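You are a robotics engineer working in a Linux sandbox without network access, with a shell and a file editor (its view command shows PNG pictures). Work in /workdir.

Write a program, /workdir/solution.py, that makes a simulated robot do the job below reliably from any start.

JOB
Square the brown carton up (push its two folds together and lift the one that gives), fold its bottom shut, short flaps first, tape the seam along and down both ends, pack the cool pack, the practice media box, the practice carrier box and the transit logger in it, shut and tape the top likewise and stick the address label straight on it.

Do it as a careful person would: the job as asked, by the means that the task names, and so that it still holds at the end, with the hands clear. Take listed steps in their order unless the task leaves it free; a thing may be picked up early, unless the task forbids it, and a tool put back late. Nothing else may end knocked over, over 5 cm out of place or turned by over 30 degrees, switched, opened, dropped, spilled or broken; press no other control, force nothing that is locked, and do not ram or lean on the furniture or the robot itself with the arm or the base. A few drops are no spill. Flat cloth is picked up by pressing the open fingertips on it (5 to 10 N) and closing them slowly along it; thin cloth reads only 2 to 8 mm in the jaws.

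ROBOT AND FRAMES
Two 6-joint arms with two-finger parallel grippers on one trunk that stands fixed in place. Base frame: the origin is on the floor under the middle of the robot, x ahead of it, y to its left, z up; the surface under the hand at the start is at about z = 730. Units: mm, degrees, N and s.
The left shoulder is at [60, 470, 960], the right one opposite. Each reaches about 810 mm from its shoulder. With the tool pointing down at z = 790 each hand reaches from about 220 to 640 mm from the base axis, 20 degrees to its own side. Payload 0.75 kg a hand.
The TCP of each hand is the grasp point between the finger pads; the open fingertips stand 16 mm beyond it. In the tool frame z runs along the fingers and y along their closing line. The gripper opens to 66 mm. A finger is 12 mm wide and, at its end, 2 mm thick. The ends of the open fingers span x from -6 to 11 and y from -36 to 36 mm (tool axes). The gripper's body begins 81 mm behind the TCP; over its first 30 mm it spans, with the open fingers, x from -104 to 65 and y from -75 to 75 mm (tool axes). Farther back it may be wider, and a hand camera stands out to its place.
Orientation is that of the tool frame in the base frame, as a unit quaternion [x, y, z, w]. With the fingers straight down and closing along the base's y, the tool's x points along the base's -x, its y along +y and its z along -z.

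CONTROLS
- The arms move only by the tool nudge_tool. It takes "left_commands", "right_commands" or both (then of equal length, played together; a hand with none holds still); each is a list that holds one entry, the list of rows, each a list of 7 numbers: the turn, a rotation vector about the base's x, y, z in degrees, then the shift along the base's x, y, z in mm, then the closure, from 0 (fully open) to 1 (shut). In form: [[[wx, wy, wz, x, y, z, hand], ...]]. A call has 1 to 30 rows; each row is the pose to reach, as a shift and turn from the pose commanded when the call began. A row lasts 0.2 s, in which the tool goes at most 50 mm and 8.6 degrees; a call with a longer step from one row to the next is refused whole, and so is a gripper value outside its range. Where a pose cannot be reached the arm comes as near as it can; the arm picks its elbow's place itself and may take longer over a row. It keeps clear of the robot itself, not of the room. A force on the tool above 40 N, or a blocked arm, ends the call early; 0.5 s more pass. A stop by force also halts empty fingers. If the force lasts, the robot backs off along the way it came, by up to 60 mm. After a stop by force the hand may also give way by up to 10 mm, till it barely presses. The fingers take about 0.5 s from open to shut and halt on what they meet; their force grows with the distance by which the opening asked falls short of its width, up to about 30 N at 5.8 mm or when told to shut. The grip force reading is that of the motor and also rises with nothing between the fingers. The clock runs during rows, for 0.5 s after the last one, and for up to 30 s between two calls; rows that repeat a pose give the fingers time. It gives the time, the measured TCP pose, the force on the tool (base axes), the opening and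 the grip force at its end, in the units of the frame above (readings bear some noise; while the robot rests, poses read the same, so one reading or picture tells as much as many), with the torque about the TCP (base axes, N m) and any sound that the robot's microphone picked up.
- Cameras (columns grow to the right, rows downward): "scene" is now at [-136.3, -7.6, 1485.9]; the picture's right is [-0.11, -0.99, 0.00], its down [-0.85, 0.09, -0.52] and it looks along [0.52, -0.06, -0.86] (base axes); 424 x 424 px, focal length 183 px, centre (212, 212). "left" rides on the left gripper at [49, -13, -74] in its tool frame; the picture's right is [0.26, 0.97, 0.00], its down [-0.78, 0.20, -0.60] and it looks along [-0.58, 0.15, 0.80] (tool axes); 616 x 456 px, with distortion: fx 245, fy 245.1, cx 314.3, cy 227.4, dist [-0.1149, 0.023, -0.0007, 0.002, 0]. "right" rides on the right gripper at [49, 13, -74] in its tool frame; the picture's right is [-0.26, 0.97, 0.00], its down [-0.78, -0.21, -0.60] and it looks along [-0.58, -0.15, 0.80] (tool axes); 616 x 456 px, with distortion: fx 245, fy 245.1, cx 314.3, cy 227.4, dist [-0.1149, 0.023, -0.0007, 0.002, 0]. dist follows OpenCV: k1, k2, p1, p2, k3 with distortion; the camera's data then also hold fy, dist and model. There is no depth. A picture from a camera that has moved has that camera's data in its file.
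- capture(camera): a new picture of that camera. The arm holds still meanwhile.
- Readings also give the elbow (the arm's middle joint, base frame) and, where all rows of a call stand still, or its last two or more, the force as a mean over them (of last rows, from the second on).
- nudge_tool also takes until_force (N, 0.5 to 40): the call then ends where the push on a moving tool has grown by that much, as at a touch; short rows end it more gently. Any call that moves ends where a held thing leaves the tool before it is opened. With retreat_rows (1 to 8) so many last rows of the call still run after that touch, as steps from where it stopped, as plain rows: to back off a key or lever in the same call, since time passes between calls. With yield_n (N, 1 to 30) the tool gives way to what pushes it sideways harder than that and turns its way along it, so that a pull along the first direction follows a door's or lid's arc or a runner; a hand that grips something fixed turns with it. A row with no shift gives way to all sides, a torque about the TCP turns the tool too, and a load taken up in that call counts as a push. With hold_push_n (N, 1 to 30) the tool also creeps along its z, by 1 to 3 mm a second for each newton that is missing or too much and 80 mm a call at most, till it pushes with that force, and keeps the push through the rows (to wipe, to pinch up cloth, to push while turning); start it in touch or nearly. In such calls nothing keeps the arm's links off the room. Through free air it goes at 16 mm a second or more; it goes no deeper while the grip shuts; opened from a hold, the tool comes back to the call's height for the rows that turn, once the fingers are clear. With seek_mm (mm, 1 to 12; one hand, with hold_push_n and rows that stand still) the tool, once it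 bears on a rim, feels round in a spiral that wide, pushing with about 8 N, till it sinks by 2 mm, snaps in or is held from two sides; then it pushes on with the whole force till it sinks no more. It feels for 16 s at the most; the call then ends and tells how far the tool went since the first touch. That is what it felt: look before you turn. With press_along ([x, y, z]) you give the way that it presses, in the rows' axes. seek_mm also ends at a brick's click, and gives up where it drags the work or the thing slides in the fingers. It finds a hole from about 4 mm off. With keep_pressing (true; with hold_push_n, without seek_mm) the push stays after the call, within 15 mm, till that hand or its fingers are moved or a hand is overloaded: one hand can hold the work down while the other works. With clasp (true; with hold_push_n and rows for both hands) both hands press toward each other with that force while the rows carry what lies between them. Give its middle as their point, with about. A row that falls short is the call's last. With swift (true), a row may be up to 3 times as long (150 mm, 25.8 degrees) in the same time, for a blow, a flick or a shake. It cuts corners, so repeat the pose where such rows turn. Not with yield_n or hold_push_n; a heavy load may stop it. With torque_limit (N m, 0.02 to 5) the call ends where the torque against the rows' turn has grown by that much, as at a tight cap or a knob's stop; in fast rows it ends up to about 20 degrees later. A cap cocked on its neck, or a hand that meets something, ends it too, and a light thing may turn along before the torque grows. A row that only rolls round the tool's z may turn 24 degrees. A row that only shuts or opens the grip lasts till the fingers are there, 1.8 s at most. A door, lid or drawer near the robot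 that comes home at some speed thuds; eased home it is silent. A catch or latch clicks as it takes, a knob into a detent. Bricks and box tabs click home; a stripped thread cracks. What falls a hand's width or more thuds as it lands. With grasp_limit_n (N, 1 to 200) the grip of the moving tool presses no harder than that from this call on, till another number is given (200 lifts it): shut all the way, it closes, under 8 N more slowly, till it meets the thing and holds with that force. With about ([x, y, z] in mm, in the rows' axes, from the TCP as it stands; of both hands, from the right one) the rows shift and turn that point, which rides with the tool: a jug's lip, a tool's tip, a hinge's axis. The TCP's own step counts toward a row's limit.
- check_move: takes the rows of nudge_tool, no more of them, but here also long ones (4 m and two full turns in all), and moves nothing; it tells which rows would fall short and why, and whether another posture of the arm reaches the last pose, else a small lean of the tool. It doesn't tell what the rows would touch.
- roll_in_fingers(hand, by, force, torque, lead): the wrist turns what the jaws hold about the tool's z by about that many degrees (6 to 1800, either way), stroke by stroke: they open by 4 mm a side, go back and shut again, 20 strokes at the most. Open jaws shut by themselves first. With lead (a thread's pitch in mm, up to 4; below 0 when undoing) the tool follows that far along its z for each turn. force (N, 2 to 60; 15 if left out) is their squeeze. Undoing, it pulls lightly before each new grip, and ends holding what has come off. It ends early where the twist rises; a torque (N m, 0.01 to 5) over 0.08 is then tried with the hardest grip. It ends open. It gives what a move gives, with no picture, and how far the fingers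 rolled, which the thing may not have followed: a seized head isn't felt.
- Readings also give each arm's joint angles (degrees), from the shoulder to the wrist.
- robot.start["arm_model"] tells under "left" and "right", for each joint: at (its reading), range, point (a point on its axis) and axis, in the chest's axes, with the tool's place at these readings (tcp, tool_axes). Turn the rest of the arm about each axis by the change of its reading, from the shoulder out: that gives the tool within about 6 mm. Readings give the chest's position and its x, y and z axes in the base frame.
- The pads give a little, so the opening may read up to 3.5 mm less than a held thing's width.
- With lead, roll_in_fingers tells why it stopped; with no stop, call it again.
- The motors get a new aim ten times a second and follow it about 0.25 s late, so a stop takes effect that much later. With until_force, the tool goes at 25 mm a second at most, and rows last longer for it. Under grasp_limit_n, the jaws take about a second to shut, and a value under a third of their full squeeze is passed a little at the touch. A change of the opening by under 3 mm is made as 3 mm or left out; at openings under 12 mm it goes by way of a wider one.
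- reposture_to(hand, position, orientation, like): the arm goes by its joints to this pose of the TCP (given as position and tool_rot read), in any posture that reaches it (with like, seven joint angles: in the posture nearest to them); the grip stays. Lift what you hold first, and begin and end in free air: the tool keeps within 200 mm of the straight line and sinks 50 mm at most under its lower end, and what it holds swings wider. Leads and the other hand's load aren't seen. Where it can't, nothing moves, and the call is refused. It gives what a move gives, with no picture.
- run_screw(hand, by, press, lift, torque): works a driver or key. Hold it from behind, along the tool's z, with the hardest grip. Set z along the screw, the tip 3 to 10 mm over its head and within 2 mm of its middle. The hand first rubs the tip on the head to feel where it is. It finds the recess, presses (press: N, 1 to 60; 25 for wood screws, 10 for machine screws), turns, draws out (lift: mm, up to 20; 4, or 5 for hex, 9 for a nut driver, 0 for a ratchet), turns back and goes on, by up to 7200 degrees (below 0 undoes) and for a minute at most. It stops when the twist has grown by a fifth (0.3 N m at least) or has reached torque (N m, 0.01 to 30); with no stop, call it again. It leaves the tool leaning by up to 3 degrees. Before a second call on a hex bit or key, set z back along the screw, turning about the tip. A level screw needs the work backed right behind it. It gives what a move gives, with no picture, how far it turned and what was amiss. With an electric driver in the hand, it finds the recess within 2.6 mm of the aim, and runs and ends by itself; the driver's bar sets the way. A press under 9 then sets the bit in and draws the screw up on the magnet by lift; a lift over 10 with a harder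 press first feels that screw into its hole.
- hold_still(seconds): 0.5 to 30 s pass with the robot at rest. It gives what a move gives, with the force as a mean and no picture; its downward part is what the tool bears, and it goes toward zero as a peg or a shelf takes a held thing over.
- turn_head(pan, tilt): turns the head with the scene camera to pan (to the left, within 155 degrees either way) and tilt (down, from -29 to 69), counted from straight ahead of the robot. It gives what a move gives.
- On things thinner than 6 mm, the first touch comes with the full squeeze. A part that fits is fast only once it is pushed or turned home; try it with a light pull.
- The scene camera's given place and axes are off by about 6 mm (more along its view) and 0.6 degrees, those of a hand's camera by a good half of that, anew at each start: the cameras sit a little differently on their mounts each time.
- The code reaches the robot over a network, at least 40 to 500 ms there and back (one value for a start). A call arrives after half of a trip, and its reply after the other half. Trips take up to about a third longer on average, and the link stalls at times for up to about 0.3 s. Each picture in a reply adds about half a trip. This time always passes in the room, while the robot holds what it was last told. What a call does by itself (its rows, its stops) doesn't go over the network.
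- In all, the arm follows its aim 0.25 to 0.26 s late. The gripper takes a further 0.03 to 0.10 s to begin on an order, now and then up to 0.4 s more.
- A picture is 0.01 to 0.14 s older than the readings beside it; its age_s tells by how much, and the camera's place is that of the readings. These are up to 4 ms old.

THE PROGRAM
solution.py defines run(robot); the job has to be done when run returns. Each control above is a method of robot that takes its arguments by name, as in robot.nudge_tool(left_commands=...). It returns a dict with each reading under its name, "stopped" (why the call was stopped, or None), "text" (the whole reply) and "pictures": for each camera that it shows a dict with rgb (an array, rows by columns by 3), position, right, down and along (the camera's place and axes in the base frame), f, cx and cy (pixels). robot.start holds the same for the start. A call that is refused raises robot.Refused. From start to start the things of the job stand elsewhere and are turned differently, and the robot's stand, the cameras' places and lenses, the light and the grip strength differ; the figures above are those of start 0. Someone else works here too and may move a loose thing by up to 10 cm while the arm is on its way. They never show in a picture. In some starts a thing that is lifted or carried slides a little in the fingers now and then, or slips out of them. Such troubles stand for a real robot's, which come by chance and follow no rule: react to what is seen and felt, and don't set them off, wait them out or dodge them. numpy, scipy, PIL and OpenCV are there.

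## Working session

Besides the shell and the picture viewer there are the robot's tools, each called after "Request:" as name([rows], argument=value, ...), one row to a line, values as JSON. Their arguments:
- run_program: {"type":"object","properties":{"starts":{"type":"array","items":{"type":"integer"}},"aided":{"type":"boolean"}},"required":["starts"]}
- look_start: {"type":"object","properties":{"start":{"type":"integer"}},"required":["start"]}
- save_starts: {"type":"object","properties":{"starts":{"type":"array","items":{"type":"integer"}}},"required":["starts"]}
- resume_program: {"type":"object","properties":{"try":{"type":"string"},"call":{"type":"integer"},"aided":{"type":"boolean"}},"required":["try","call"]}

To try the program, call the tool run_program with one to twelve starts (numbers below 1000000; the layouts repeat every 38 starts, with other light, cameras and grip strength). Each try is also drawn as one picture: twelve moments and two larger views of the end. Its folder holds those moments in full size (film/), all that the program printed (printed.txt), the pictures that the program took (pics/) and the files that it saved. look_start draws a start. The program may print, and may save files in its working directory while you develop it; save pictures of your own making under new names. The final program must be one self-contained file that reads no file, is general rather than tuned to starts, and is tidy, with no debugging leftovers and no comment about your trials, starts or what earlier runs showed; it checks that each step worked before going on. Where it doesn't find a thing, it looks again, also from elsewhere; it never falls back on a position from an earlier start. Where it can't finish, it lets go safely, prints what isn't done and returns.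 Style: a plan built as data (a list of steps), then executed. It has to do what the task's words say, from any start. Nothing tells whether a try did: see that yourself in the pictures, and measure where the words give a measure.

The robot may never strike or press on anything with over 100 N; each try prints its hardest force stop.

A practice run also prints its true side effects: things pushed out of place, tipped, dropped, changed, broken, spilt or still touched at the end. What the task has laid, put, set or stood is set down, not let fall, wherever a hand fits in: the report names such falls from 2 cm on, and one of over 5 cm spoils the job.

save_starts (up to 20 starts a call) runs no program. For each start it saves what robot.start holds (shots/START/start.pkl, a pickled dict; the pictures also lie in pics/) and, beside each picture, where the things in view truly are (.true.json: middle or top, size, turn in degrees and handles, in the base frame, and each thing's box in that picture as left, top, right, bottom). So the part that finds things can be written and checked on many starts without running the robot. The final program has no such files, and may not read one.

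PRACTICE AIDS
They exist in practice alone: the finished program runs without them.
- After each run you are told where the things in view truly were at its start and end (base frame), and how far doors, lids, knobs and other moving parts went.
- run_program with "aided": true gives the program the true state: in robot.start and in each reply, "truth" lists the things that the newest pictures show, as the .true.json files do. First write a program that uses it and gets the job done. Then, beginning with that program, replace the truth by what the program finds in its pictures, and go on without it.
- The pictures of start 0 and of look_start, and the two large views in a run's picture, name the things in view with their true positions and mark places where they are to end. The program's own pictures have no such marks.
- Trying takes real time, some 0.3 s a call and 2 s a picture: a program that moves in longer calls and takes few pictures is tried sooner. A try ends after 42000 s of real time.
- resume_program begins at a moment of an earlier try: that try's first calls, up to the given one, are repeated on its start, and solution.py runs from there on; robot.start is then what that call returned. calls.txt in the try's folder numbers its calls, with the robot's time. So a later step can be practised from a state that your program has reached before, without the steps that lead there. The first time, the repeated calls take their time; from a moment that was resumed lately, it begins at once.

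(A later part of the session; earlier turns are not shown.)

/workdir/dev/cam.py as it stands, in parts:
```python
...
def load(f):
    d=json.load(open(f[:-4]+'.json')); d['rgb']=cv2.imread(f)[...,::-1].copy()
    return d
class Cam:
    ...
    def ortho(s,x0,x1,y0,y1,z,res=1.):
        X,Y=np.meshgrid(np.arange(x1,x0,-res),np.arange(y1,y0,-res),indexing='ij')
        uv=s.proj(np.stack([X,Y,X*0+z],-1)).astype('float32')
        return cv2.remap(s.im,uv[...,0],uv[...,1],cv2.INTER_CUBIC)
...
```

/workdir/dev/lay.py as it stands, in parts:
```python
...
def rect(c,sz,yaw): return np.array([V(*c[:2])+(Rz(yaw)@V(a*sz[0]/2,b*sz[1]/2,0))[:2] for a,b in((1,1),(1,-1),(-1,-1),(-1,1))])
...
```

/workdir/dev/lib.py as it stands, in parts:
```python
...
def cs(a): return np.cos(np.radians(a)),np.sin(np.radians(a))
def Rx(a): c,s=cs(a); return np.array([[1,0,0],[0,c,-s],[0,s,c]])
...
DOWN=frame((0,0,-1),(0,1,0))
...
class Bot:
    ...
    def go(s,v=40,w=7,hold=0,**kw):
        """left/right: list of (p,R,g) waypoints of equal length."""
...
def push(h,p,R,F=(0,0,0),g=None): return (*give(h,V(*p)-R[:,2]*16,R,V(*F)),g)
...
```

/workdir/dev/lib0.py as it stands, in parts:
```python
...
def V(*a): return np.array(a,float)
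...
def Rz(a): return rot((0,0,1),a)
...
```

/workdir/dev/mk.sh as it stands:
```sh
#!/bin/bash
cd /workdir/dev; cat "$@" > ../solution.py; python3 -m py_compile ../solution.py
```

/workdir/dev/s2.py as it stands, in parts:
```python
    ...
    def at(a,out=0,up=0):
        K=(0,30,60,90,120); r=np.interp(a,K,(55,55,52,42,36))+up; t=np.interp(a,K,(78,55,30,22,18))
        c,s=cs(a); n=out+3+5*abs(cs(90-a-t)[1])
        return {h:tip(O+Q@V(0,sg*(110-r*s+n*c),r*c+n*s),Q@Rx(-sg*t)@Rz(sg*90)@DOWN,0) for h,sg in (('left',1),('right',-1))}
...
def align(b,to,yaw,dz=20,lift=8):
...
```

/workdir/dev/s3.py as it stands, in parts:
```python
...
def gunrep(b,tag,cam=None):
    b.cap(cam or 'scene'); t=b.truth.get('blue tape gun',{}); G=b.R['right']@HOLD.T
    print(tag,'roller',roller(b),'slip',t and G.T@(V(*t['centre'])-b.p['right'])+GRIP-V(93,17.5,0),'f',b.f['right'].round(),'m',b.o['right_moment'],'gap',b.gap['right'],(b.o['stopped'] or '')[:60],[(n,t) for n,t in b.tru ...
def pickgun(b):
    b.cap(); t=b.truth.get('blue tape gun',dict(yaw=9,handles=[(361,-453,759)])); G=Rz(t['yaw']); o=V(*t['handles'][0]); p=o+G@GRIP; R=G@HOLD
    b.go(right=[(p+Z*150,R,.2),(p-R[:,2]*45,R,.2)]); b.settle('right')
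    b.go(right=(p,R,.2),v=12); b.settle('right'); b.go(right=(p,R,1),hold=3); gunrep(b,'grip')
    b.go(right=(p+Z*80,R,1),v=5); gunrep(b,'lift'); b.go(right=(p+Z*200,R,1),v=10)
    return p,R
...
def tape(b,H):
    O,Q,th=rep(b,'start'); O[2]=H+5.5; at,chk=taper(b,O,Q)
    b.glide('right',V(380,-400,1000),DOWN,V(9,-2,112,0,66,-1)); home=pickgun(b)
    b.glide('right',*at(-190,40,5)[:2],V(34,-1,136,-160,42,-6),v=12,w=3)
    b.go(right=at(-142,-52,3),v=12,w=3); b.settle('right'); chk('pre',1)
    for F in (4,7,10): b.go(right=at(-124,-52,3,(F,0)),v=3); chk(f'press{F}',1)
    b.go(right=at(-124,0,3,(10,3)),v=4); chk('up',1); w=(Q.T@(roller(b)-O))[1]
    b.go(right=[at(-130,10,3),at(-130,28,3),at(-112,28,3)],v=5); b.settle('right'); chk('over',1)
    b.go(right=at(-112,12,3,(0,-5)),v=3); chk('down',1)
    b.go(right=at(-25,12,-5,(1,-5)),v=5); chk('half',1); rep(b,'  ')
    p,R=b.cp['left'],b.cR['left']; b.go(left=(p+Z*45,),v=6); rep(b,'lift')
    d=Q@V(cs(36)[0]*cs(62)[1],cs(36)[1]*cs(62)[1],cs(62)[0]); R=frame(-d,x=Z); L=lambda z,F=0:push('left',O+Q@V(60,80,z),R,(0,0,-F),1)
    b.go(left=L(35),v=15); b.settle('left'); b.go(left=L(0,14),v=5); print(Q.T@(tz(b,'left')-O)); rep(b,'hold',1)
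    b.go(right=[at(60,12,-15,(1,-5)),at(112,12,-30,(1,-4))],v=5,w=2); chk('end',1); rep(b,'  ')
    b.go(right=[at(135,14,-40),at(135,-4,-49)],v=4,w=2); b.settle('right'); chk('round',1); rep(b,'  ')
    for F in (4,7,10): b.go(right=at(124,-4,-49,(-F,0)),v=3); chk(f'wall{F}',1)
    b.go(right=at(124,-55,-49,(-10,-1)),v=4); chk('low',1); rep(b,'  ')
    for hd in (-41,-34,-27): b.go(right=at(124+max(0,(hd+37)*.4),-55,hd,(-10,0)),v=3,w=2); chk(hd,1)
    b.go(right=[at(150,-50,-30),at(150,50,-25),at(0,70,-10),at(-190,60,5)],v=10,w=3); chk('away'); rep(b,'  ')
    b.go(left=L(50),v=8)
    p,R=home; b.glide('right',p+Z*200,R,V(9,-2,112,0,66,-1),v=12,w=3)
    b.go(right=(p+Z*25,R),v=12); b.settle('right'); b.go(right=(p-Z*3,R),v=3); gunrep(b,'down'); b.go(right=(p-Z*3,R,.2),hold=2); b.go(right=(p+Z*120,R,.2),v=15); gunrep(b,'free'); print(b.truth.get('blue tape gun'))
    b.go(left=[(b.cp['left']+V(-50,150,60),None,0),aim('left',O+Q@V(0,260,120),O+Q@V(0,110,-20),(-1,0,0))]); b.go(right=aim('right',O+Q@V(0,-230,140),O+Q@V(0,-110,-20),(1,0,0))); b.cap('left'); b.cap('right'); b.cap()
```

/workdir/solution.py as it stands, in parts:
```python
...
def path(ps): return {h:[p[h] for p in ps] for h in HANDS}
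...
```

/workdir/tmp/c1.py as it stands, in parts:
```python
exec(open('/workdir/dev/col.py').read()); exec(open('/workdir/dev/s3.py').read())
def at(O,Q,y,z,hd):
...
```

View /workdir/tmp/m.png

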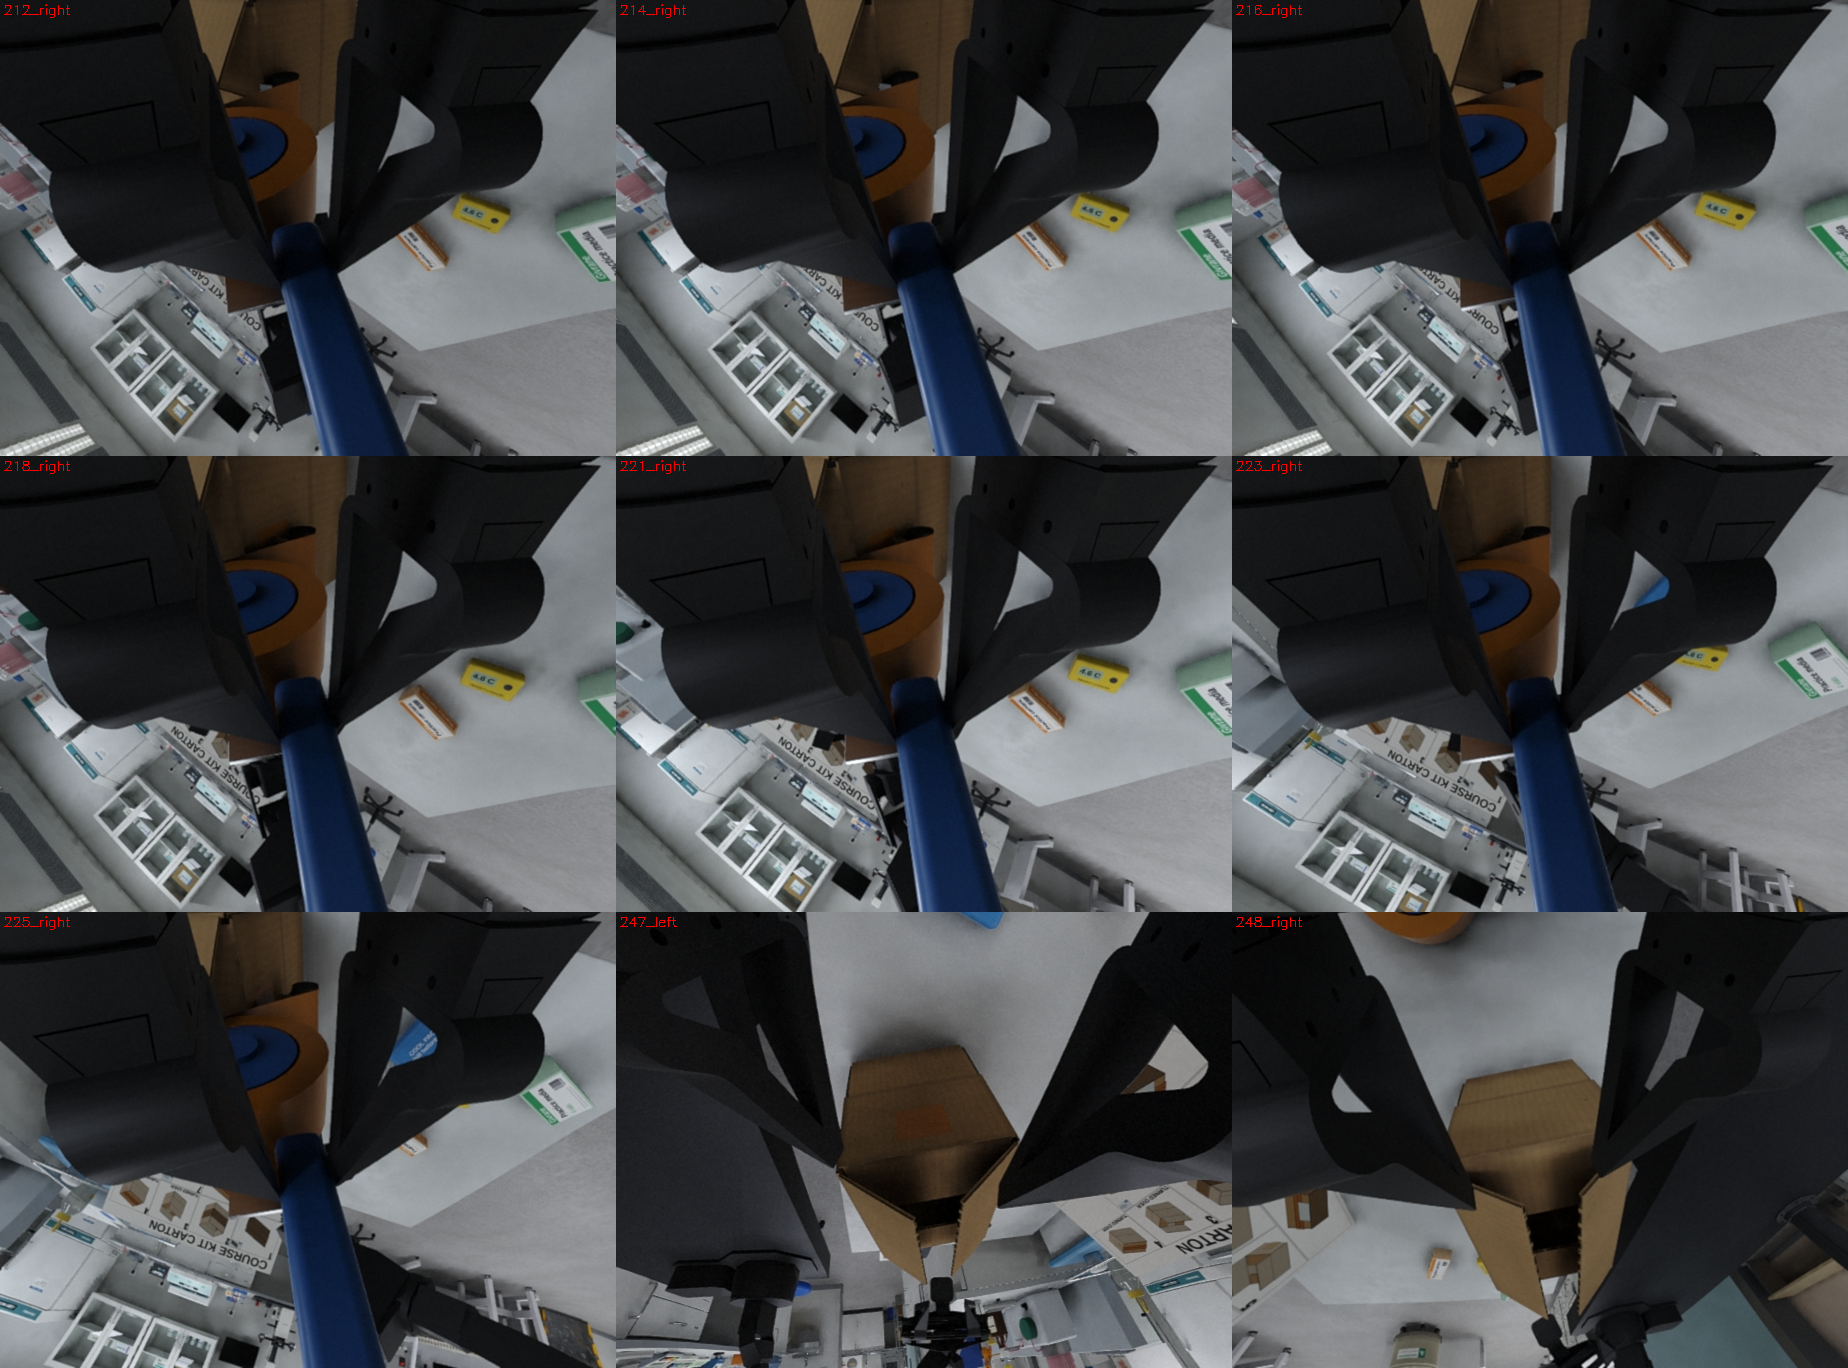

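```bash
cd /workdir
cat dev/lay.py; python dev/lay.py
```

```text
from lib import *
import json,glob
def layout(s):
    T={}
    for f in sorted(glob.glob(f'/workdir/shots/{s}/pics/*.true.json')):
        for t in json.load(open(f))['things']: T.setdefault(t['name'],t)
    return T
def rect(c,sz,yaw): return np.array([V(*c[:2])+(Rz(yaw)@V(a*sz[0]/2,b*sz[1]/2,0))[:2] for a,b in((1,1),(1,-1),(-1,-1),(-1,1))])
ITEMS=['cool pack','practice media box','practice carrier box','transit logger']
def carton(T):
    t=T['brown carton inside']; Q=Rz(t['yaw']+90); return V(*t['top'][:2],0)+Q@V(45,0,0),Q,t['yaw']+90
if __name__=='__main__':
    ims=[]
    for s in range(20):
        T=layout(s); c,Q,yaw=carton(T); im=np.full((250,560,3),255,np.uint8)
        px=lambda P:np.int32(np.c_[(640-P[:,1])*.4,(750-P[:,0])*.4])
        cv2.polylines(im,[px(rect(c+Q@V(0,-75,0),(250,370),yaw))],True,(30,80,140),2)
        d=[]
        for n in ITEMS:
            if n not in T: continue
            t=T[n]; P=rect(t['centre'],t['size'],t['yaw']); cv2.polylines(im,[px(P)],True,(200,0,0),1)
            P=np.vstack([np.linspace(P[i],P[i-1],30) for i in range(4)]); L=(P-c[:2])@Q[:2,:2]; m=abs(L[:,0])<50
            if m.any(): d.append((round(L[m,1].min()-110),n.split()[-2]))
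        g=T.get('blue tape gun')
        if g: cv2.polylines(im,[px(rect(g['centre'],g['size'],g['yaw']))],True,(0,0,200),1)
        l=T.get('address label')
        if l: cv2.polylines(im,[px(rect(l['centre'],l['size'],l['yaw']))],True,(0,150,0),1)
        cv2.polylines(im,[px(rect((400,-40),(157,227),0))],True,(0,0,0),1)
        for y in (470,-470): cv2.circle(im,tuple(map(int,px(V(180,y)[None])[0])),3,(0,0,0),-1)
        cv2.putText(im,str(s),(3,15),0,.5,(0,0,0),1); ims.append(im)
        print(s,c[:2],yaw,sorted(d)[:2],g and (g['centre'][:2],g['yaw'],g['size']))
    cv2.imwrite('../tmp/m.png',np.vstack([np.hstack([i[20:,30:540] for i in ims[k:k+4]]) for k in range(0,20,4)]))
0 [492.2  32.2] -32.0 [] None
1 [344.3   4.4] 16.0 [(81, 'cool')] ([426.0, -329.0], 20.0, [307.0, 125.0, 58.0])
2 [ 465.8 -103.9] 13.0 [(84, 'carrier'), (198, 'cool')] ([446.0, -441.0], -7.0, [307.0, 125.0, 58.0])
3 [420. -15.] 0.0 [(38, 'cool'), (143, 'transit')] ([444.0, -391.0], 10.0, [307.0, 125.0, 58.0])
4 [360.8 -66. ] 25.0 [(48, 'carrier'), (154, 'media')] ([455.0, -434.0], 0.0, [307.0, 125.0, 58.0])
5 [395.5  19.3] -38.0 [(93, 'transit')] ([441.0, -334.0], 3.0, [307.0, 125.0, 58.0])
6 [354.3 -44.6] 20.0 [(66, 'cool')] ([440.0, -366.0], 8.0, [307.0, 125.0, 58.0])
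7 [372.5 -42.3] 19.0 [(101, 'cool')] ([460.0, -375.0], 2.0, [307.0, 125.0, 58.0])
8 [291.4  33. ] 9.0 [(48, 'carrier'), (238, 'media')] ([436.0, -337.0], 1.0, [307.0, 125.0, 58.0])
9 [435.  -30.5] -30.0 [(218, 'transit')] ([473.0, -366.0], 24.0, [307.0, 125.0, 58.0])
10 [414.7 -31.9] -22.0 [(57, 'carrier'), (199, 'transit')] ([450.0, -370.0], 2.0, [307.0, 125.0, 58.0])
11 [478.3  42.2] -10.0 [(52, 'cool')] ([444.0, -341.0], 10.0, [307.0, 125.0, 58.0])
12 [451.2  -0.4] 11.0 [(40, 'cool'), (138, 'carrier')] None
13 [370.  35.] 0.0 [(61, 'cool'), (259, 'transit')] ([394.0, -341.0], 10.0, [307.0, 125.0, 58.0])
14 [462.9 -81.9] 4.0 [(41, 'carrier'), (256, 'media')] ([437.0, -417.0], 10.0, [307.0, 125.0, 58.0])
15 [470.5 -10.6] -15.0 [(106, 'cool')] ([444.0, -391.0], 10.0, [307.0, 125.0, 58.0])
16 [370. -65.] 0.0 [(254, 'cool'), (263, 'media')] ([394.0, -441.0], 10.0, [307.0, 125.0, 58.0])
17 [389.4 -73. ] 9.0 [(78, 'cool'), (132, 'transit')] ([491.0, -424.0], 5.0, [307.0, 125.0, 58.0])
18 [442.4  77. ] -9.0 [(81, 'carrier'), (159, 'cool')] ([453.0, -319.0], -6.0, [307.0, 125.0, 58.0])
19 [410.  -28.6] -2.0 [(107, 'carrier'), (135, 'cool')] ([424.0, -371.0], 14.0, [307.0, 125.0, 58.0])
```

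View /workdir/tmp/m.png

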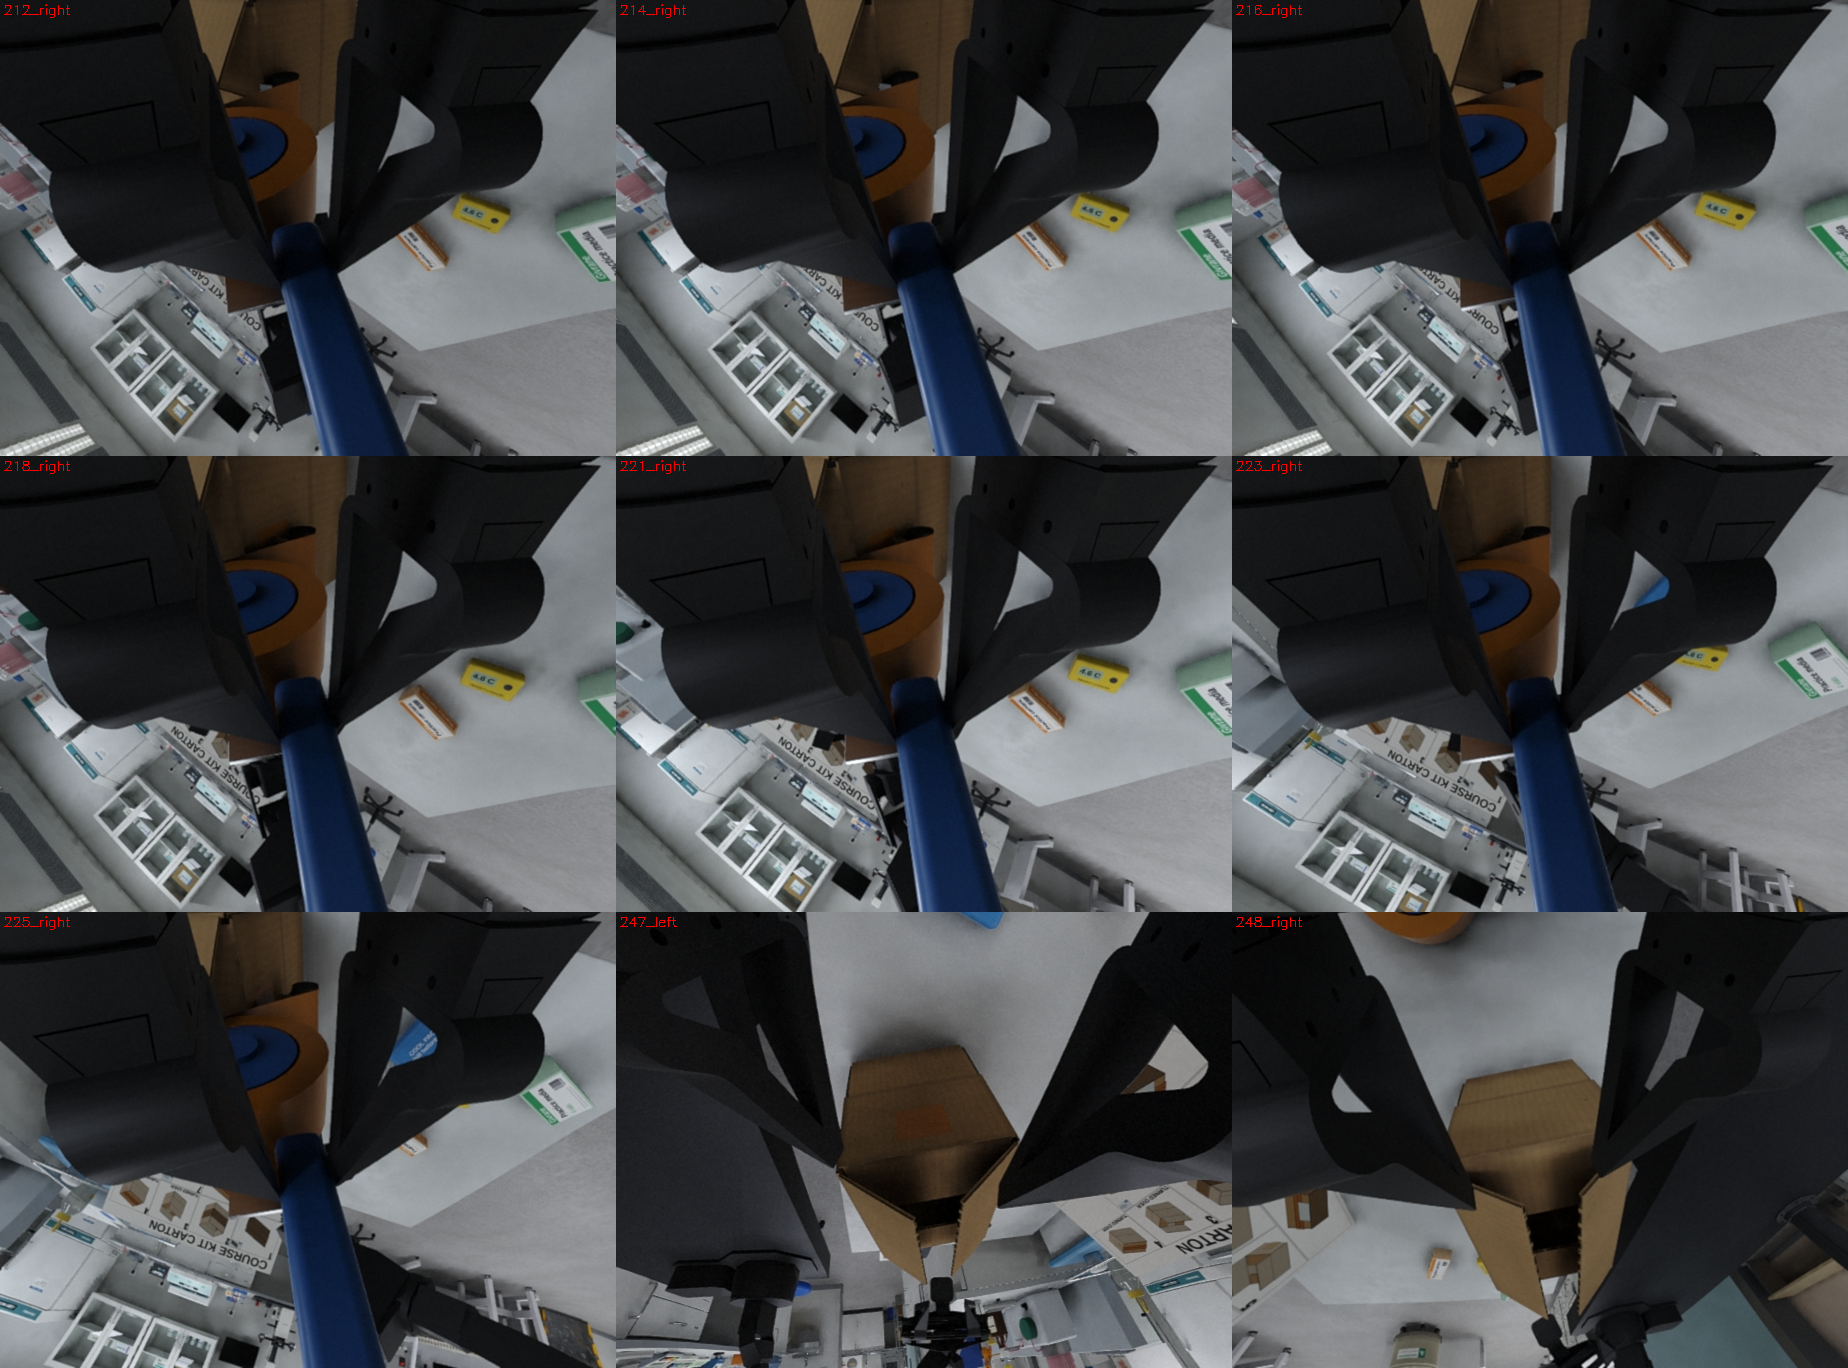

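```bash
cd /workdir; python - <<'E'
s=open('dev/lay.py').read()
s=s.replace("'../tmp/m.png'","'/workdir/tmp/lay.png'")
s=s.replace("if g: cv2.polylines(im,[px(rect(g['centre'],g['size'],g['yaw']))],True,(0,0,200),1)","""if g:
            o=V(*g['handles'][0]); G=Rz(g['yaw'])
            cv2.polylines(im,[px(rect(o,(122,20),g['yaw'])),px(rect(o+G@V(205,-20,0),(75,50),g['yaw'])),px(np.array([(o+G@V(122+53*cs(a)[0],27+53*cs(a)[1],0))[:2] for a in range(0,360,20)]))],True,(0,0,200),1)""")
s=s.replace("if l: cv2.polylines(im,[px(rect(l['centre'],l['size'],l['yaw']))]","if l: cv2.polylines(im,[px(rect(l['centre'],l['size'],l['yaw'])),px(rect(V(*l['centre'])+Rz(l['yaw']+90)@X*26,(118,120),l['yaw']))]")
s=s.replace("rect((400,-40),(157,227),0)","rect((355,-100),(157,227),14)")
s=s.replace("print(s,c[:2],yaw,sorted(d)[:2],g and (g['centre'][:2],g['yaw'],g['size']))","if g and l: print(s,(abs(Rz(l['yaw']).T@(o+G@X*46-V(*l['centre'])-Rz(l['yaw']+90)@X*26))-59)[:2],end='; ')")
open('dev/lay.py','w').write(s)
E
python dev/lay.py
```

```text
1 [108.1 -56.8]; 2 [96.5 15.6]; 3 [ 60.  -58.3]; 4 [80.2 19.8]; 5 [76.1 18.5]; 6 [104.6   3.9]; 7 [ 88.1 -55.6]; 8 [126.  -23.6]; 9 [108.8  22. ]; 10 [124.5  16.7]; 11 [ 60.  -58.3]; 13 [ 60.  -58.3]; 14 [121.2   5.5]; 15 [ 60.  -58.3]; 16 [ 60.  -58.3]; 17 [94.2 11. ]; 18 [88.7 -4.9]; 19 [110.6 -37.4]; 
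```

View /workdir/tmp/lay.png

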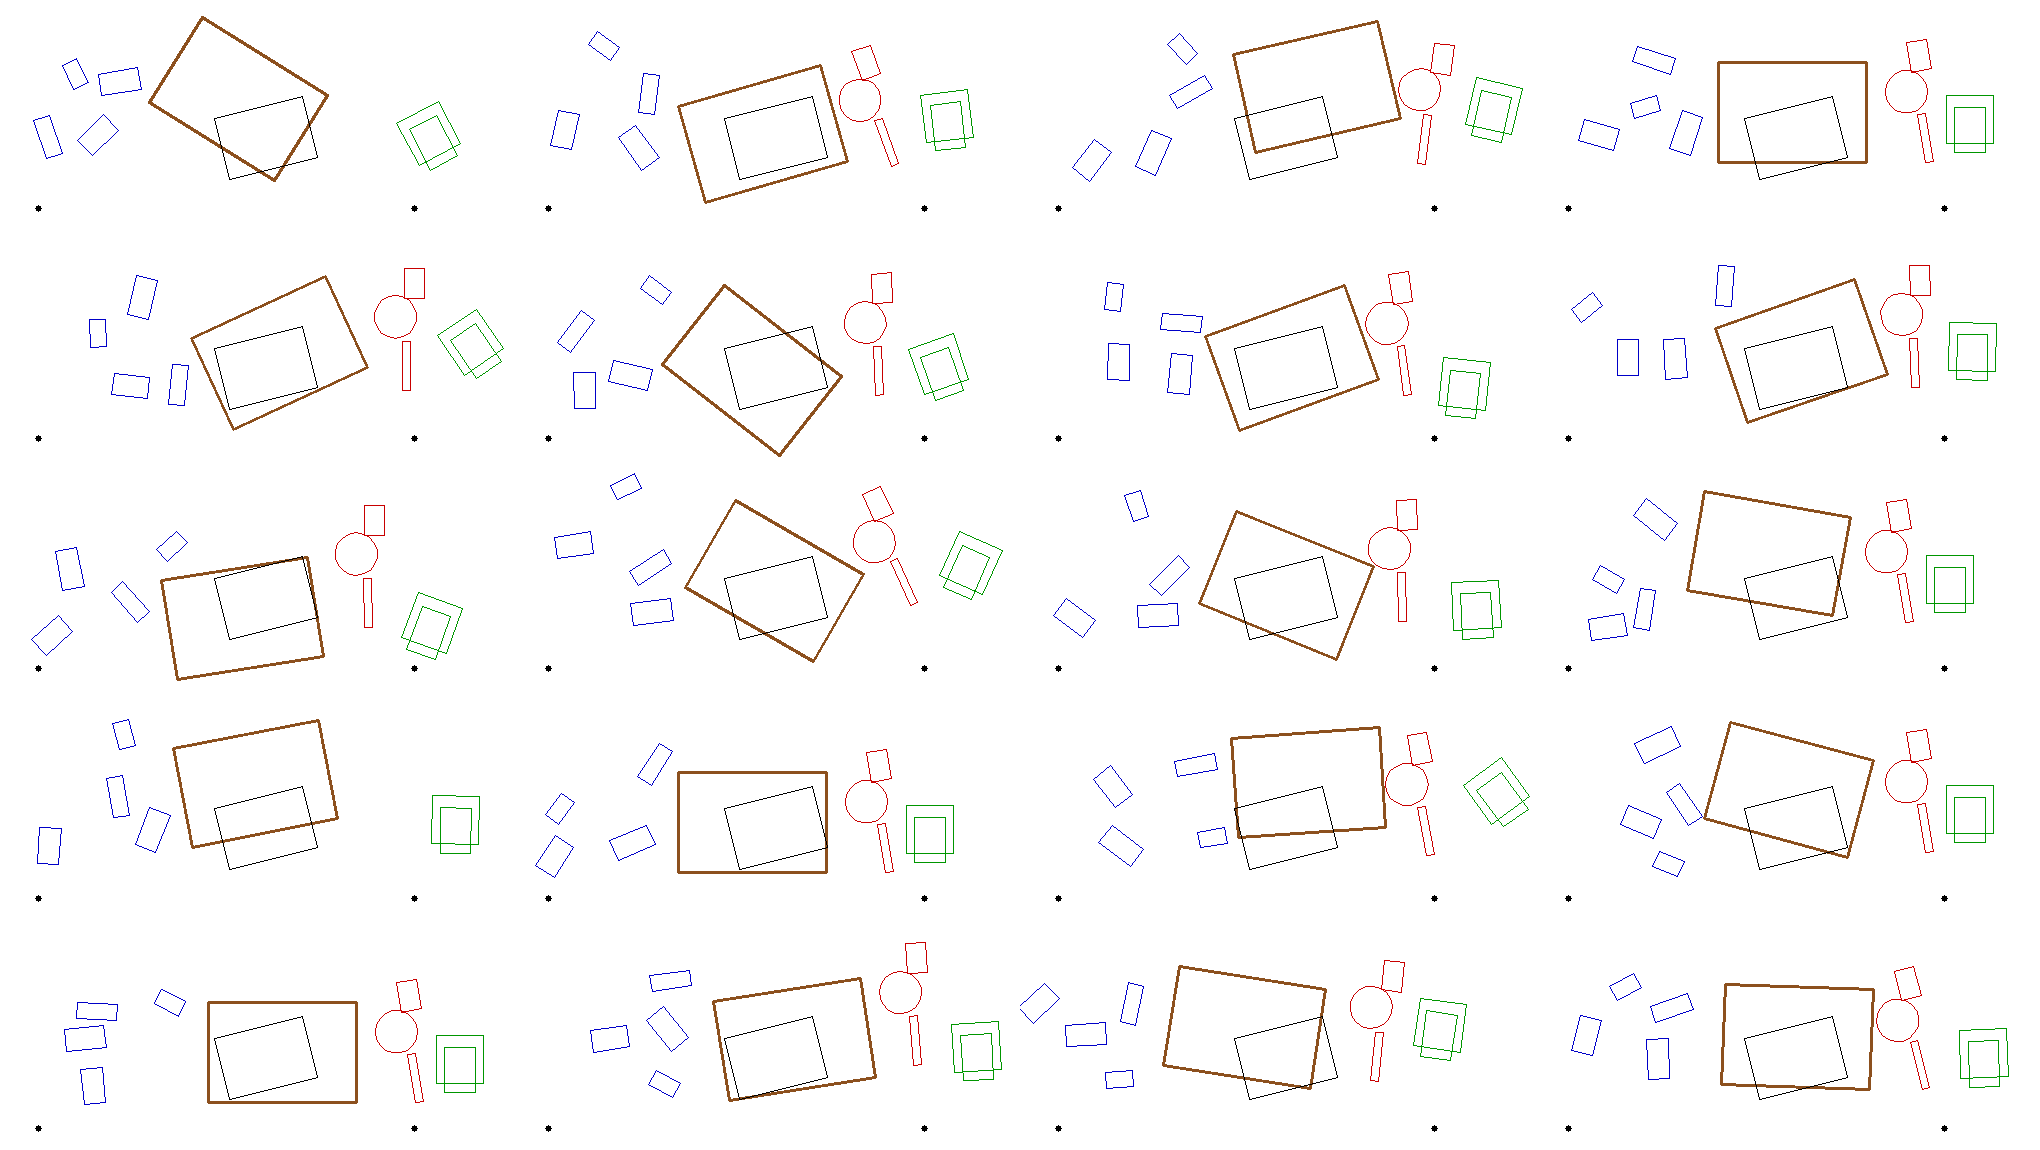

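```bash
cd /workdir; python - <<'E'
import sys; sys.path.insert(0,'dev')
from cam import *
ims=[]
for s in range(20):
    c=Cam(load(f'shots/{s}/pics/000_scene.png'))
    im=c.ortho(150,950,-800,700,730,3.2); im=np.ascontiguousarray(im[...,::-1]); cv2.putText(im,str(s),(3,245),0,.6,(0,0,255),2); ims.append(im)
cv2.imwrite('tmp/m.png',np.vstack([np.hstack(ims[k:k+4]) for k in range(0,20,4)]))
E
ls -la runs/005*/cal.pkl; cat dev/ba.py dev/ba3.py; cat runs/005_start3/solution.py | tail -22
```

```text
-rw-r--r-- 1 agent agent 30187260 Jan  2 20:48 runs/005_start3/cal.pkl
-rw-r--r-- 1 agent agent 30187262 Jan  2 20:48 runs/005_start41/cal.pkl
import sys
from cam import *
from scipy.optimize import least_squares
from scipy.sparse import lil_matrix
run=sys.argv[1]
log=[e for e in pickle.load(open(f'../runs/{run}/cal.pkl','rb')) if e['tag']=='cal']
cams=[Cam(e['pic']) for e in log]
# finger masks: pixels dark in all the pictures of a hand
mask={}
for h in HANDS:
    g=np.array([c.im.max(2) for c,e in zip(cams,log) if e['h']==h]); mask[h]=cv2.erode((np.percentile(g,75,axis=0)>85).astype('uint8'),np.ones((9,9)))
sift=cv2.SIFT_create(contrastThreshold=.015)
F=[]
for c,e in zip(cams,log):
    g=cv2.resize(cv2.cvtColor(c.im,cv2.COLOR_RGB2GRAY),None,fx=2,fy=2,interpolation=cv2.INTER_CUBIC)
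    k,d=sift.detectAndCompute(g,cv2.resize(mask[e['h']],None,fx=2,fy=2)); uv=np.array([p.pt for p in k])/2-.375
    r=c.ray(uv)@c.R; F.append((uv,d,r[:,:2]/r[:,2:]))
bf=cv2.BFMatcher(); M=[]
for i in range(len(cams)):
    for j in range(i):
        m=[a for a,b in bf.knnMatch(F[i][1],F[j][1],k=2) if a.distance<.75*b.distance]
        if len(m)<15: continue
        a=np.array([x.queryIdx for x in m]); b=np.array([x.trainIdx for x in m])
        ra=cams[i].ray(F[i][0][a]); rb=cams[j].ray(F[j][0][b]); n=np.cross(cams[j].p-cams[i].p,ra); n/=np.linalg.norm(n,axis=1)[:,None]
        ok=abs((n*rb).sum(1))/np.linalg.norm(rb,axis=1)<.2; a,b=a[ok],b[ok]
        if len(a)<12: continue
        E,inl=cv2.findEssentialMat(F[i][2][a],F[j][2][b],np.eye(3),cv2.RANSAC,.999,.8/245); inl=inl.ravel()>0
        if inl.sum()>=12: M.append((i,j,F[i][2][a[inl]][:120],F[j][2][b[inl]][:120]))
print(len(M),'pairs',np.bincount([m[0] for m in M]+[m[1] for m in M]))
pickle.dump((M,[{k:v for k,v in e.items() if k!='pic'} for e in log],[(c.p,c.R) for c in cams]),open(f'../tmp/{run}_m.pkl','wb'))
import sys
from ba2 import *
def chain(h,q):
    sg=-1 if h=='left' else 1
    R1=Rz(sg*q[0]); Ru=R1@Ry(q[1]); e=SH[h]+Ru@V(59.7,0,300); R3=R1@Ry(q[1]+q[2]); w=e+R3@V(0,0,L2)
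    R4=R3@Rz(sg*q[3]); R5=R4@Ry(q[4]); R=R5@Rz(sg*q[5]); p=w+R@V(0,0,L3)
    ax=[V(0,0,sg),R1[:,1],R1[:,1],sg*R3[:,2],R4[:,1],sg*R[:,2]]; pt=[SH[h],SH[h],e,e,w,w]
    ms=[(1,.79,SH[h]+Ru@V(20,0,226)),(2,.32,e+R3[:,2]*106),(3,.41,e+R3[:,2]*251),(4,.115,w+R[:,2]*47),(5,.8,w+R@V(-18,0,100))]
    tau=V(*[sum(np.cross(c-pt[j],V(0,0,-9.81*m))@ax[j]/1000 for k,m,c in ms if k>=j) for j in range(6)])
    return p,R,tau
base=[chain(l['h'],l['q'][l['h']]) for l in log]
def model(x,mode):
    P=[];RR=[];out=[]
    for i,l in enumerate(log):
        h=l['h']; y=x[:30] if h=='left' else x[30:60]; p0,Rq,tau=base[i]
        dq=y[:6]+y[6:12]*tau+y[12:18]*np.tanh(tau/.05)
        p,R,_=chain(h,l['q'][h]+dq); D=R@Rq.T
        pt=l['p'][h]+p-p0; Rt=D@l['R'][h]
        pt=pt+Rt@y[24:27]
        P.append(pt+Rt@(l['R'][h].T@(P0[i]-l['p'][h])+y[18:21])); RR.append(Rt@Rot.from_rotvec(np.radians(y[21:24])).as_matrix()@l['R'][h].T@R0[i]); out.append((pt-l['p'][h],rv(D),dq))
    return np.array(P),np.array(RR),out
Pb,Rb=poses(np.zeros(N*6))
for mode,(sc_,sb) in {'off':(1e-4,1e-4),'comp':(1,1e-4),'both':(1,1)}.items():
    sig=np.tile(np.r_[[2]*6,V(1e-4,.3,.3,1,1,1)*sc_,V(1e-4,1e-4,.5,.5,.5,.5)*sb,[2]*3,[.3]*3,[1e-4]*6],2)
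    free=sig>1e-3
    def full(z): x=np.zeros(60); x[free]=z*sig[free]; return x
    z=np.zeros(free.sum())
    for sc in (8,2,.5): z=least_squares(lambda z:np.r_[epi(*model(full(z),0)[:2]),z*.5],z,loss='cauchy' if sc<8 else 'soft_l1',f_scale=sc,max_nfev=8).x
    x=full(z); P,R,out=model(x,0); print(mode,'median px',np.median(abs(epi(P,R))).round(3))
    np.set_printoptions(precision=2)
    for k,h in enumerate(HANDS): y=x[30*k:]; print('  ',h,'off',y[:6],'comp',y[7:12],'back',y[14:18],'cam',y[18:24])
print(np.array([o[0] for o in out])[::3].T)
    park={'left':V(250,380,1050),'right':V(250,-380,1050)}
    b.go(left=(park['left'],DOWN),right=(park['right'],DOWN))
    def shot(h,tag):
        p=b.cap(h); log.append(dict(h=h,tag=tag,pic=p,q=dict(b.q),p=dict(b.p),R=dict(b.R),cp=dict(b.cp),cR=dict(b.cR),f=dict(b.f),truth=b.lastcap.get('truth'),gap=dict(b.gap)))
    shot('scene','s')
    p,R=aim('left',(380,230,1010),(380,-60,1010),(0,1,0) if 0 else (-1,0,0))
    b.go(left=(p,R),right=(V(380,-60,960),DOWN)); shot('left','g')
    b.go(right=(V(380,-60,960),Rz(90)@DOWN,1.)); shot('left','g'); shot('right','closed')
    b.go(left=(park['left'],DOWN),right=(park['right'],DOWN,0.))
    for h in HANDS:
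        sg=1 if h=='left' else -1; n=0
        while n<16:
            eye=V(rng.uniform(230,520),sg*rng.uniform(-50,400)-40,rng.uniform(930,1120)); tg=V(rng.uniform(400,650),rng.uniform(-200,100),760)
            a=rng.uniform(0,360); p,R=aim(h,eye,tg,(np.cos(np.radians(a)),np.sin(np.radians(a)),0)); m,q=margin(h,p,R)
            if m<12 or p[2]<880 or p[0]>540 or abs(q[3])>100 or q[4]<20 or abs(q[5])>140 or R[2,2]>0.1 or (p-R[:,2]*200)[2]<950: continue
            try: b.take(robot.reposture_to(hand=h,position=list(p),orientation=list(Rot.from_matrix(R).as_quat()),like=list(np.insert(q,2,0))))
            except robot.Refused as e: print(e); continue
            b.cp[h],b.cR[h]=p,R; n+=1; shot(h,'cal')
        b.take(robot.reposture_to(hand=h,position=list(park[h]),orientation=[0,1,0,0],like=list(np.insert(margin(h,park[h],DOWN)[1],2,0)))); b.cp[h],b.cR[h]=park[h],DOWN
    print(b.o['text'][:300])
    pickle.dump(log,open('cal.pkl','wb'))
    print('.'*1500)
```

View /workdir/tmp/m.png

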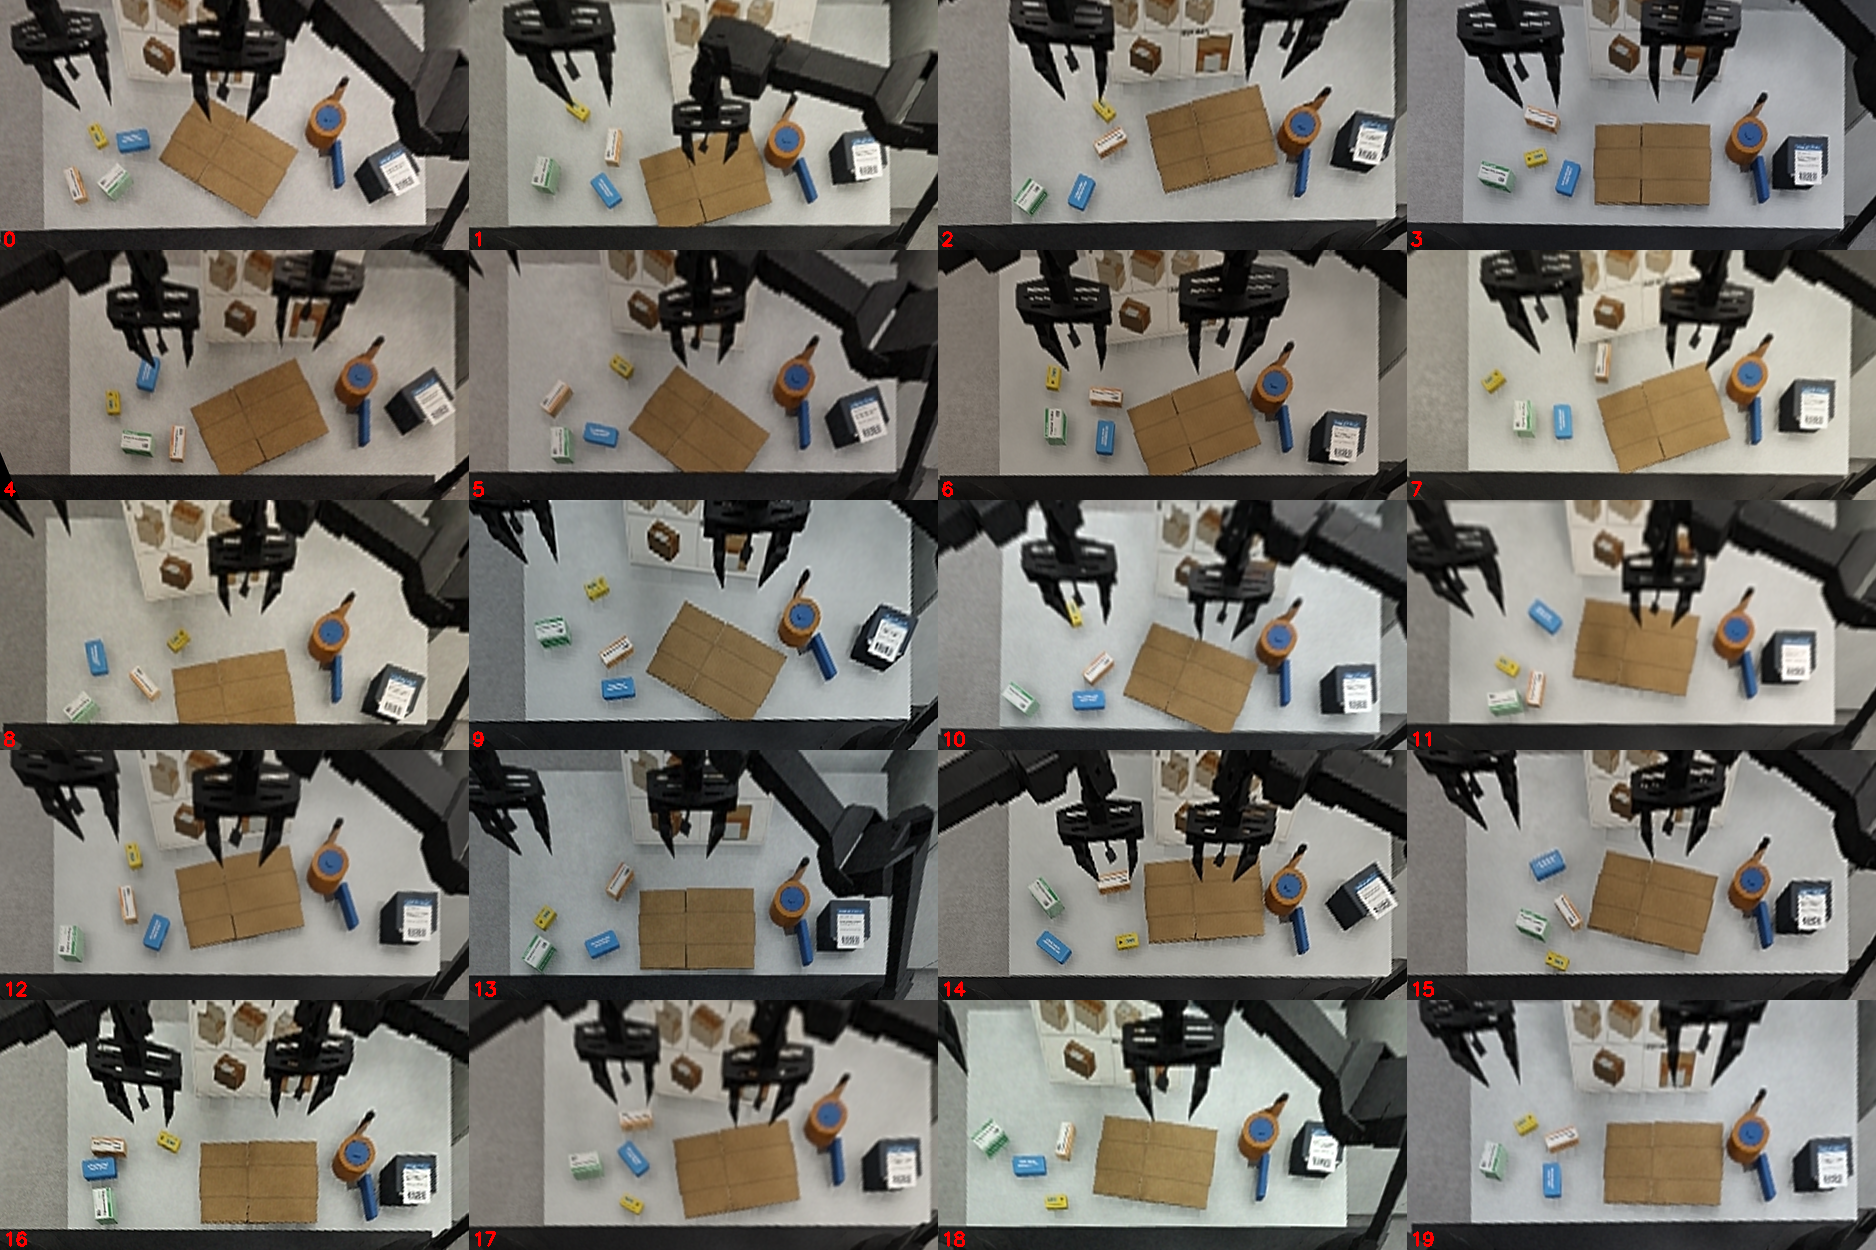

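```bash
cd /workdir; python - <<'E'
s=open('dev/s3.py').read()
s=s.replace(",R,.2)",",R,.45)")
s=s.replace("b.go(right=(p,R,1),hold=3); gunrep(b,'grip')","b.go(right=(p,R,1),hold=3); gunrep(b,'grip','right')")
s=s.replace("""b.go(right=[at(135,14,-40),at(135,-4,-49)],v=4,w=2)""","""b.go(right=[at(137,16,-40),at(137,2,-49)],v=4,w=2)""")
s=s.replace("b.go(right=at(124,-4,-49,(-F,0)),v=3)","b.go(right=at(124,2+F*.5,-49,(-F,0)),v=3)")
open('dev/s3.py','w').write(s)
E
cat > dev/r.py <<'E'
def run(robot):
    b=Bot(robot); H=903; O=V(354.3,-97.3,906.75); Q=Rz(14.3)
    b.cp['left'],b.cR['left'],_=push('left',O+Q@V(0,70,2),Q@Rz(-8)@Rx(-22)@Rz(90)@DOWN,Q@V(0,0,-12),0); tape(b,H)
E
sh dev/mk.sh lib.py s1.py s2.py s3.py r.py; sed -n 116,124p runs/073_start3/calls.txt
```

```text
116 185.1 s nudge_tool
117 185.3 s capture
118 188.3 s nudge_tool
119 189.3 s nudge_tool
120 193.0 s nudge_tool
121 193.2 s capture
122 193.5 s capture
123 198.6 s nudge_tool
124 198.8 s capture
```

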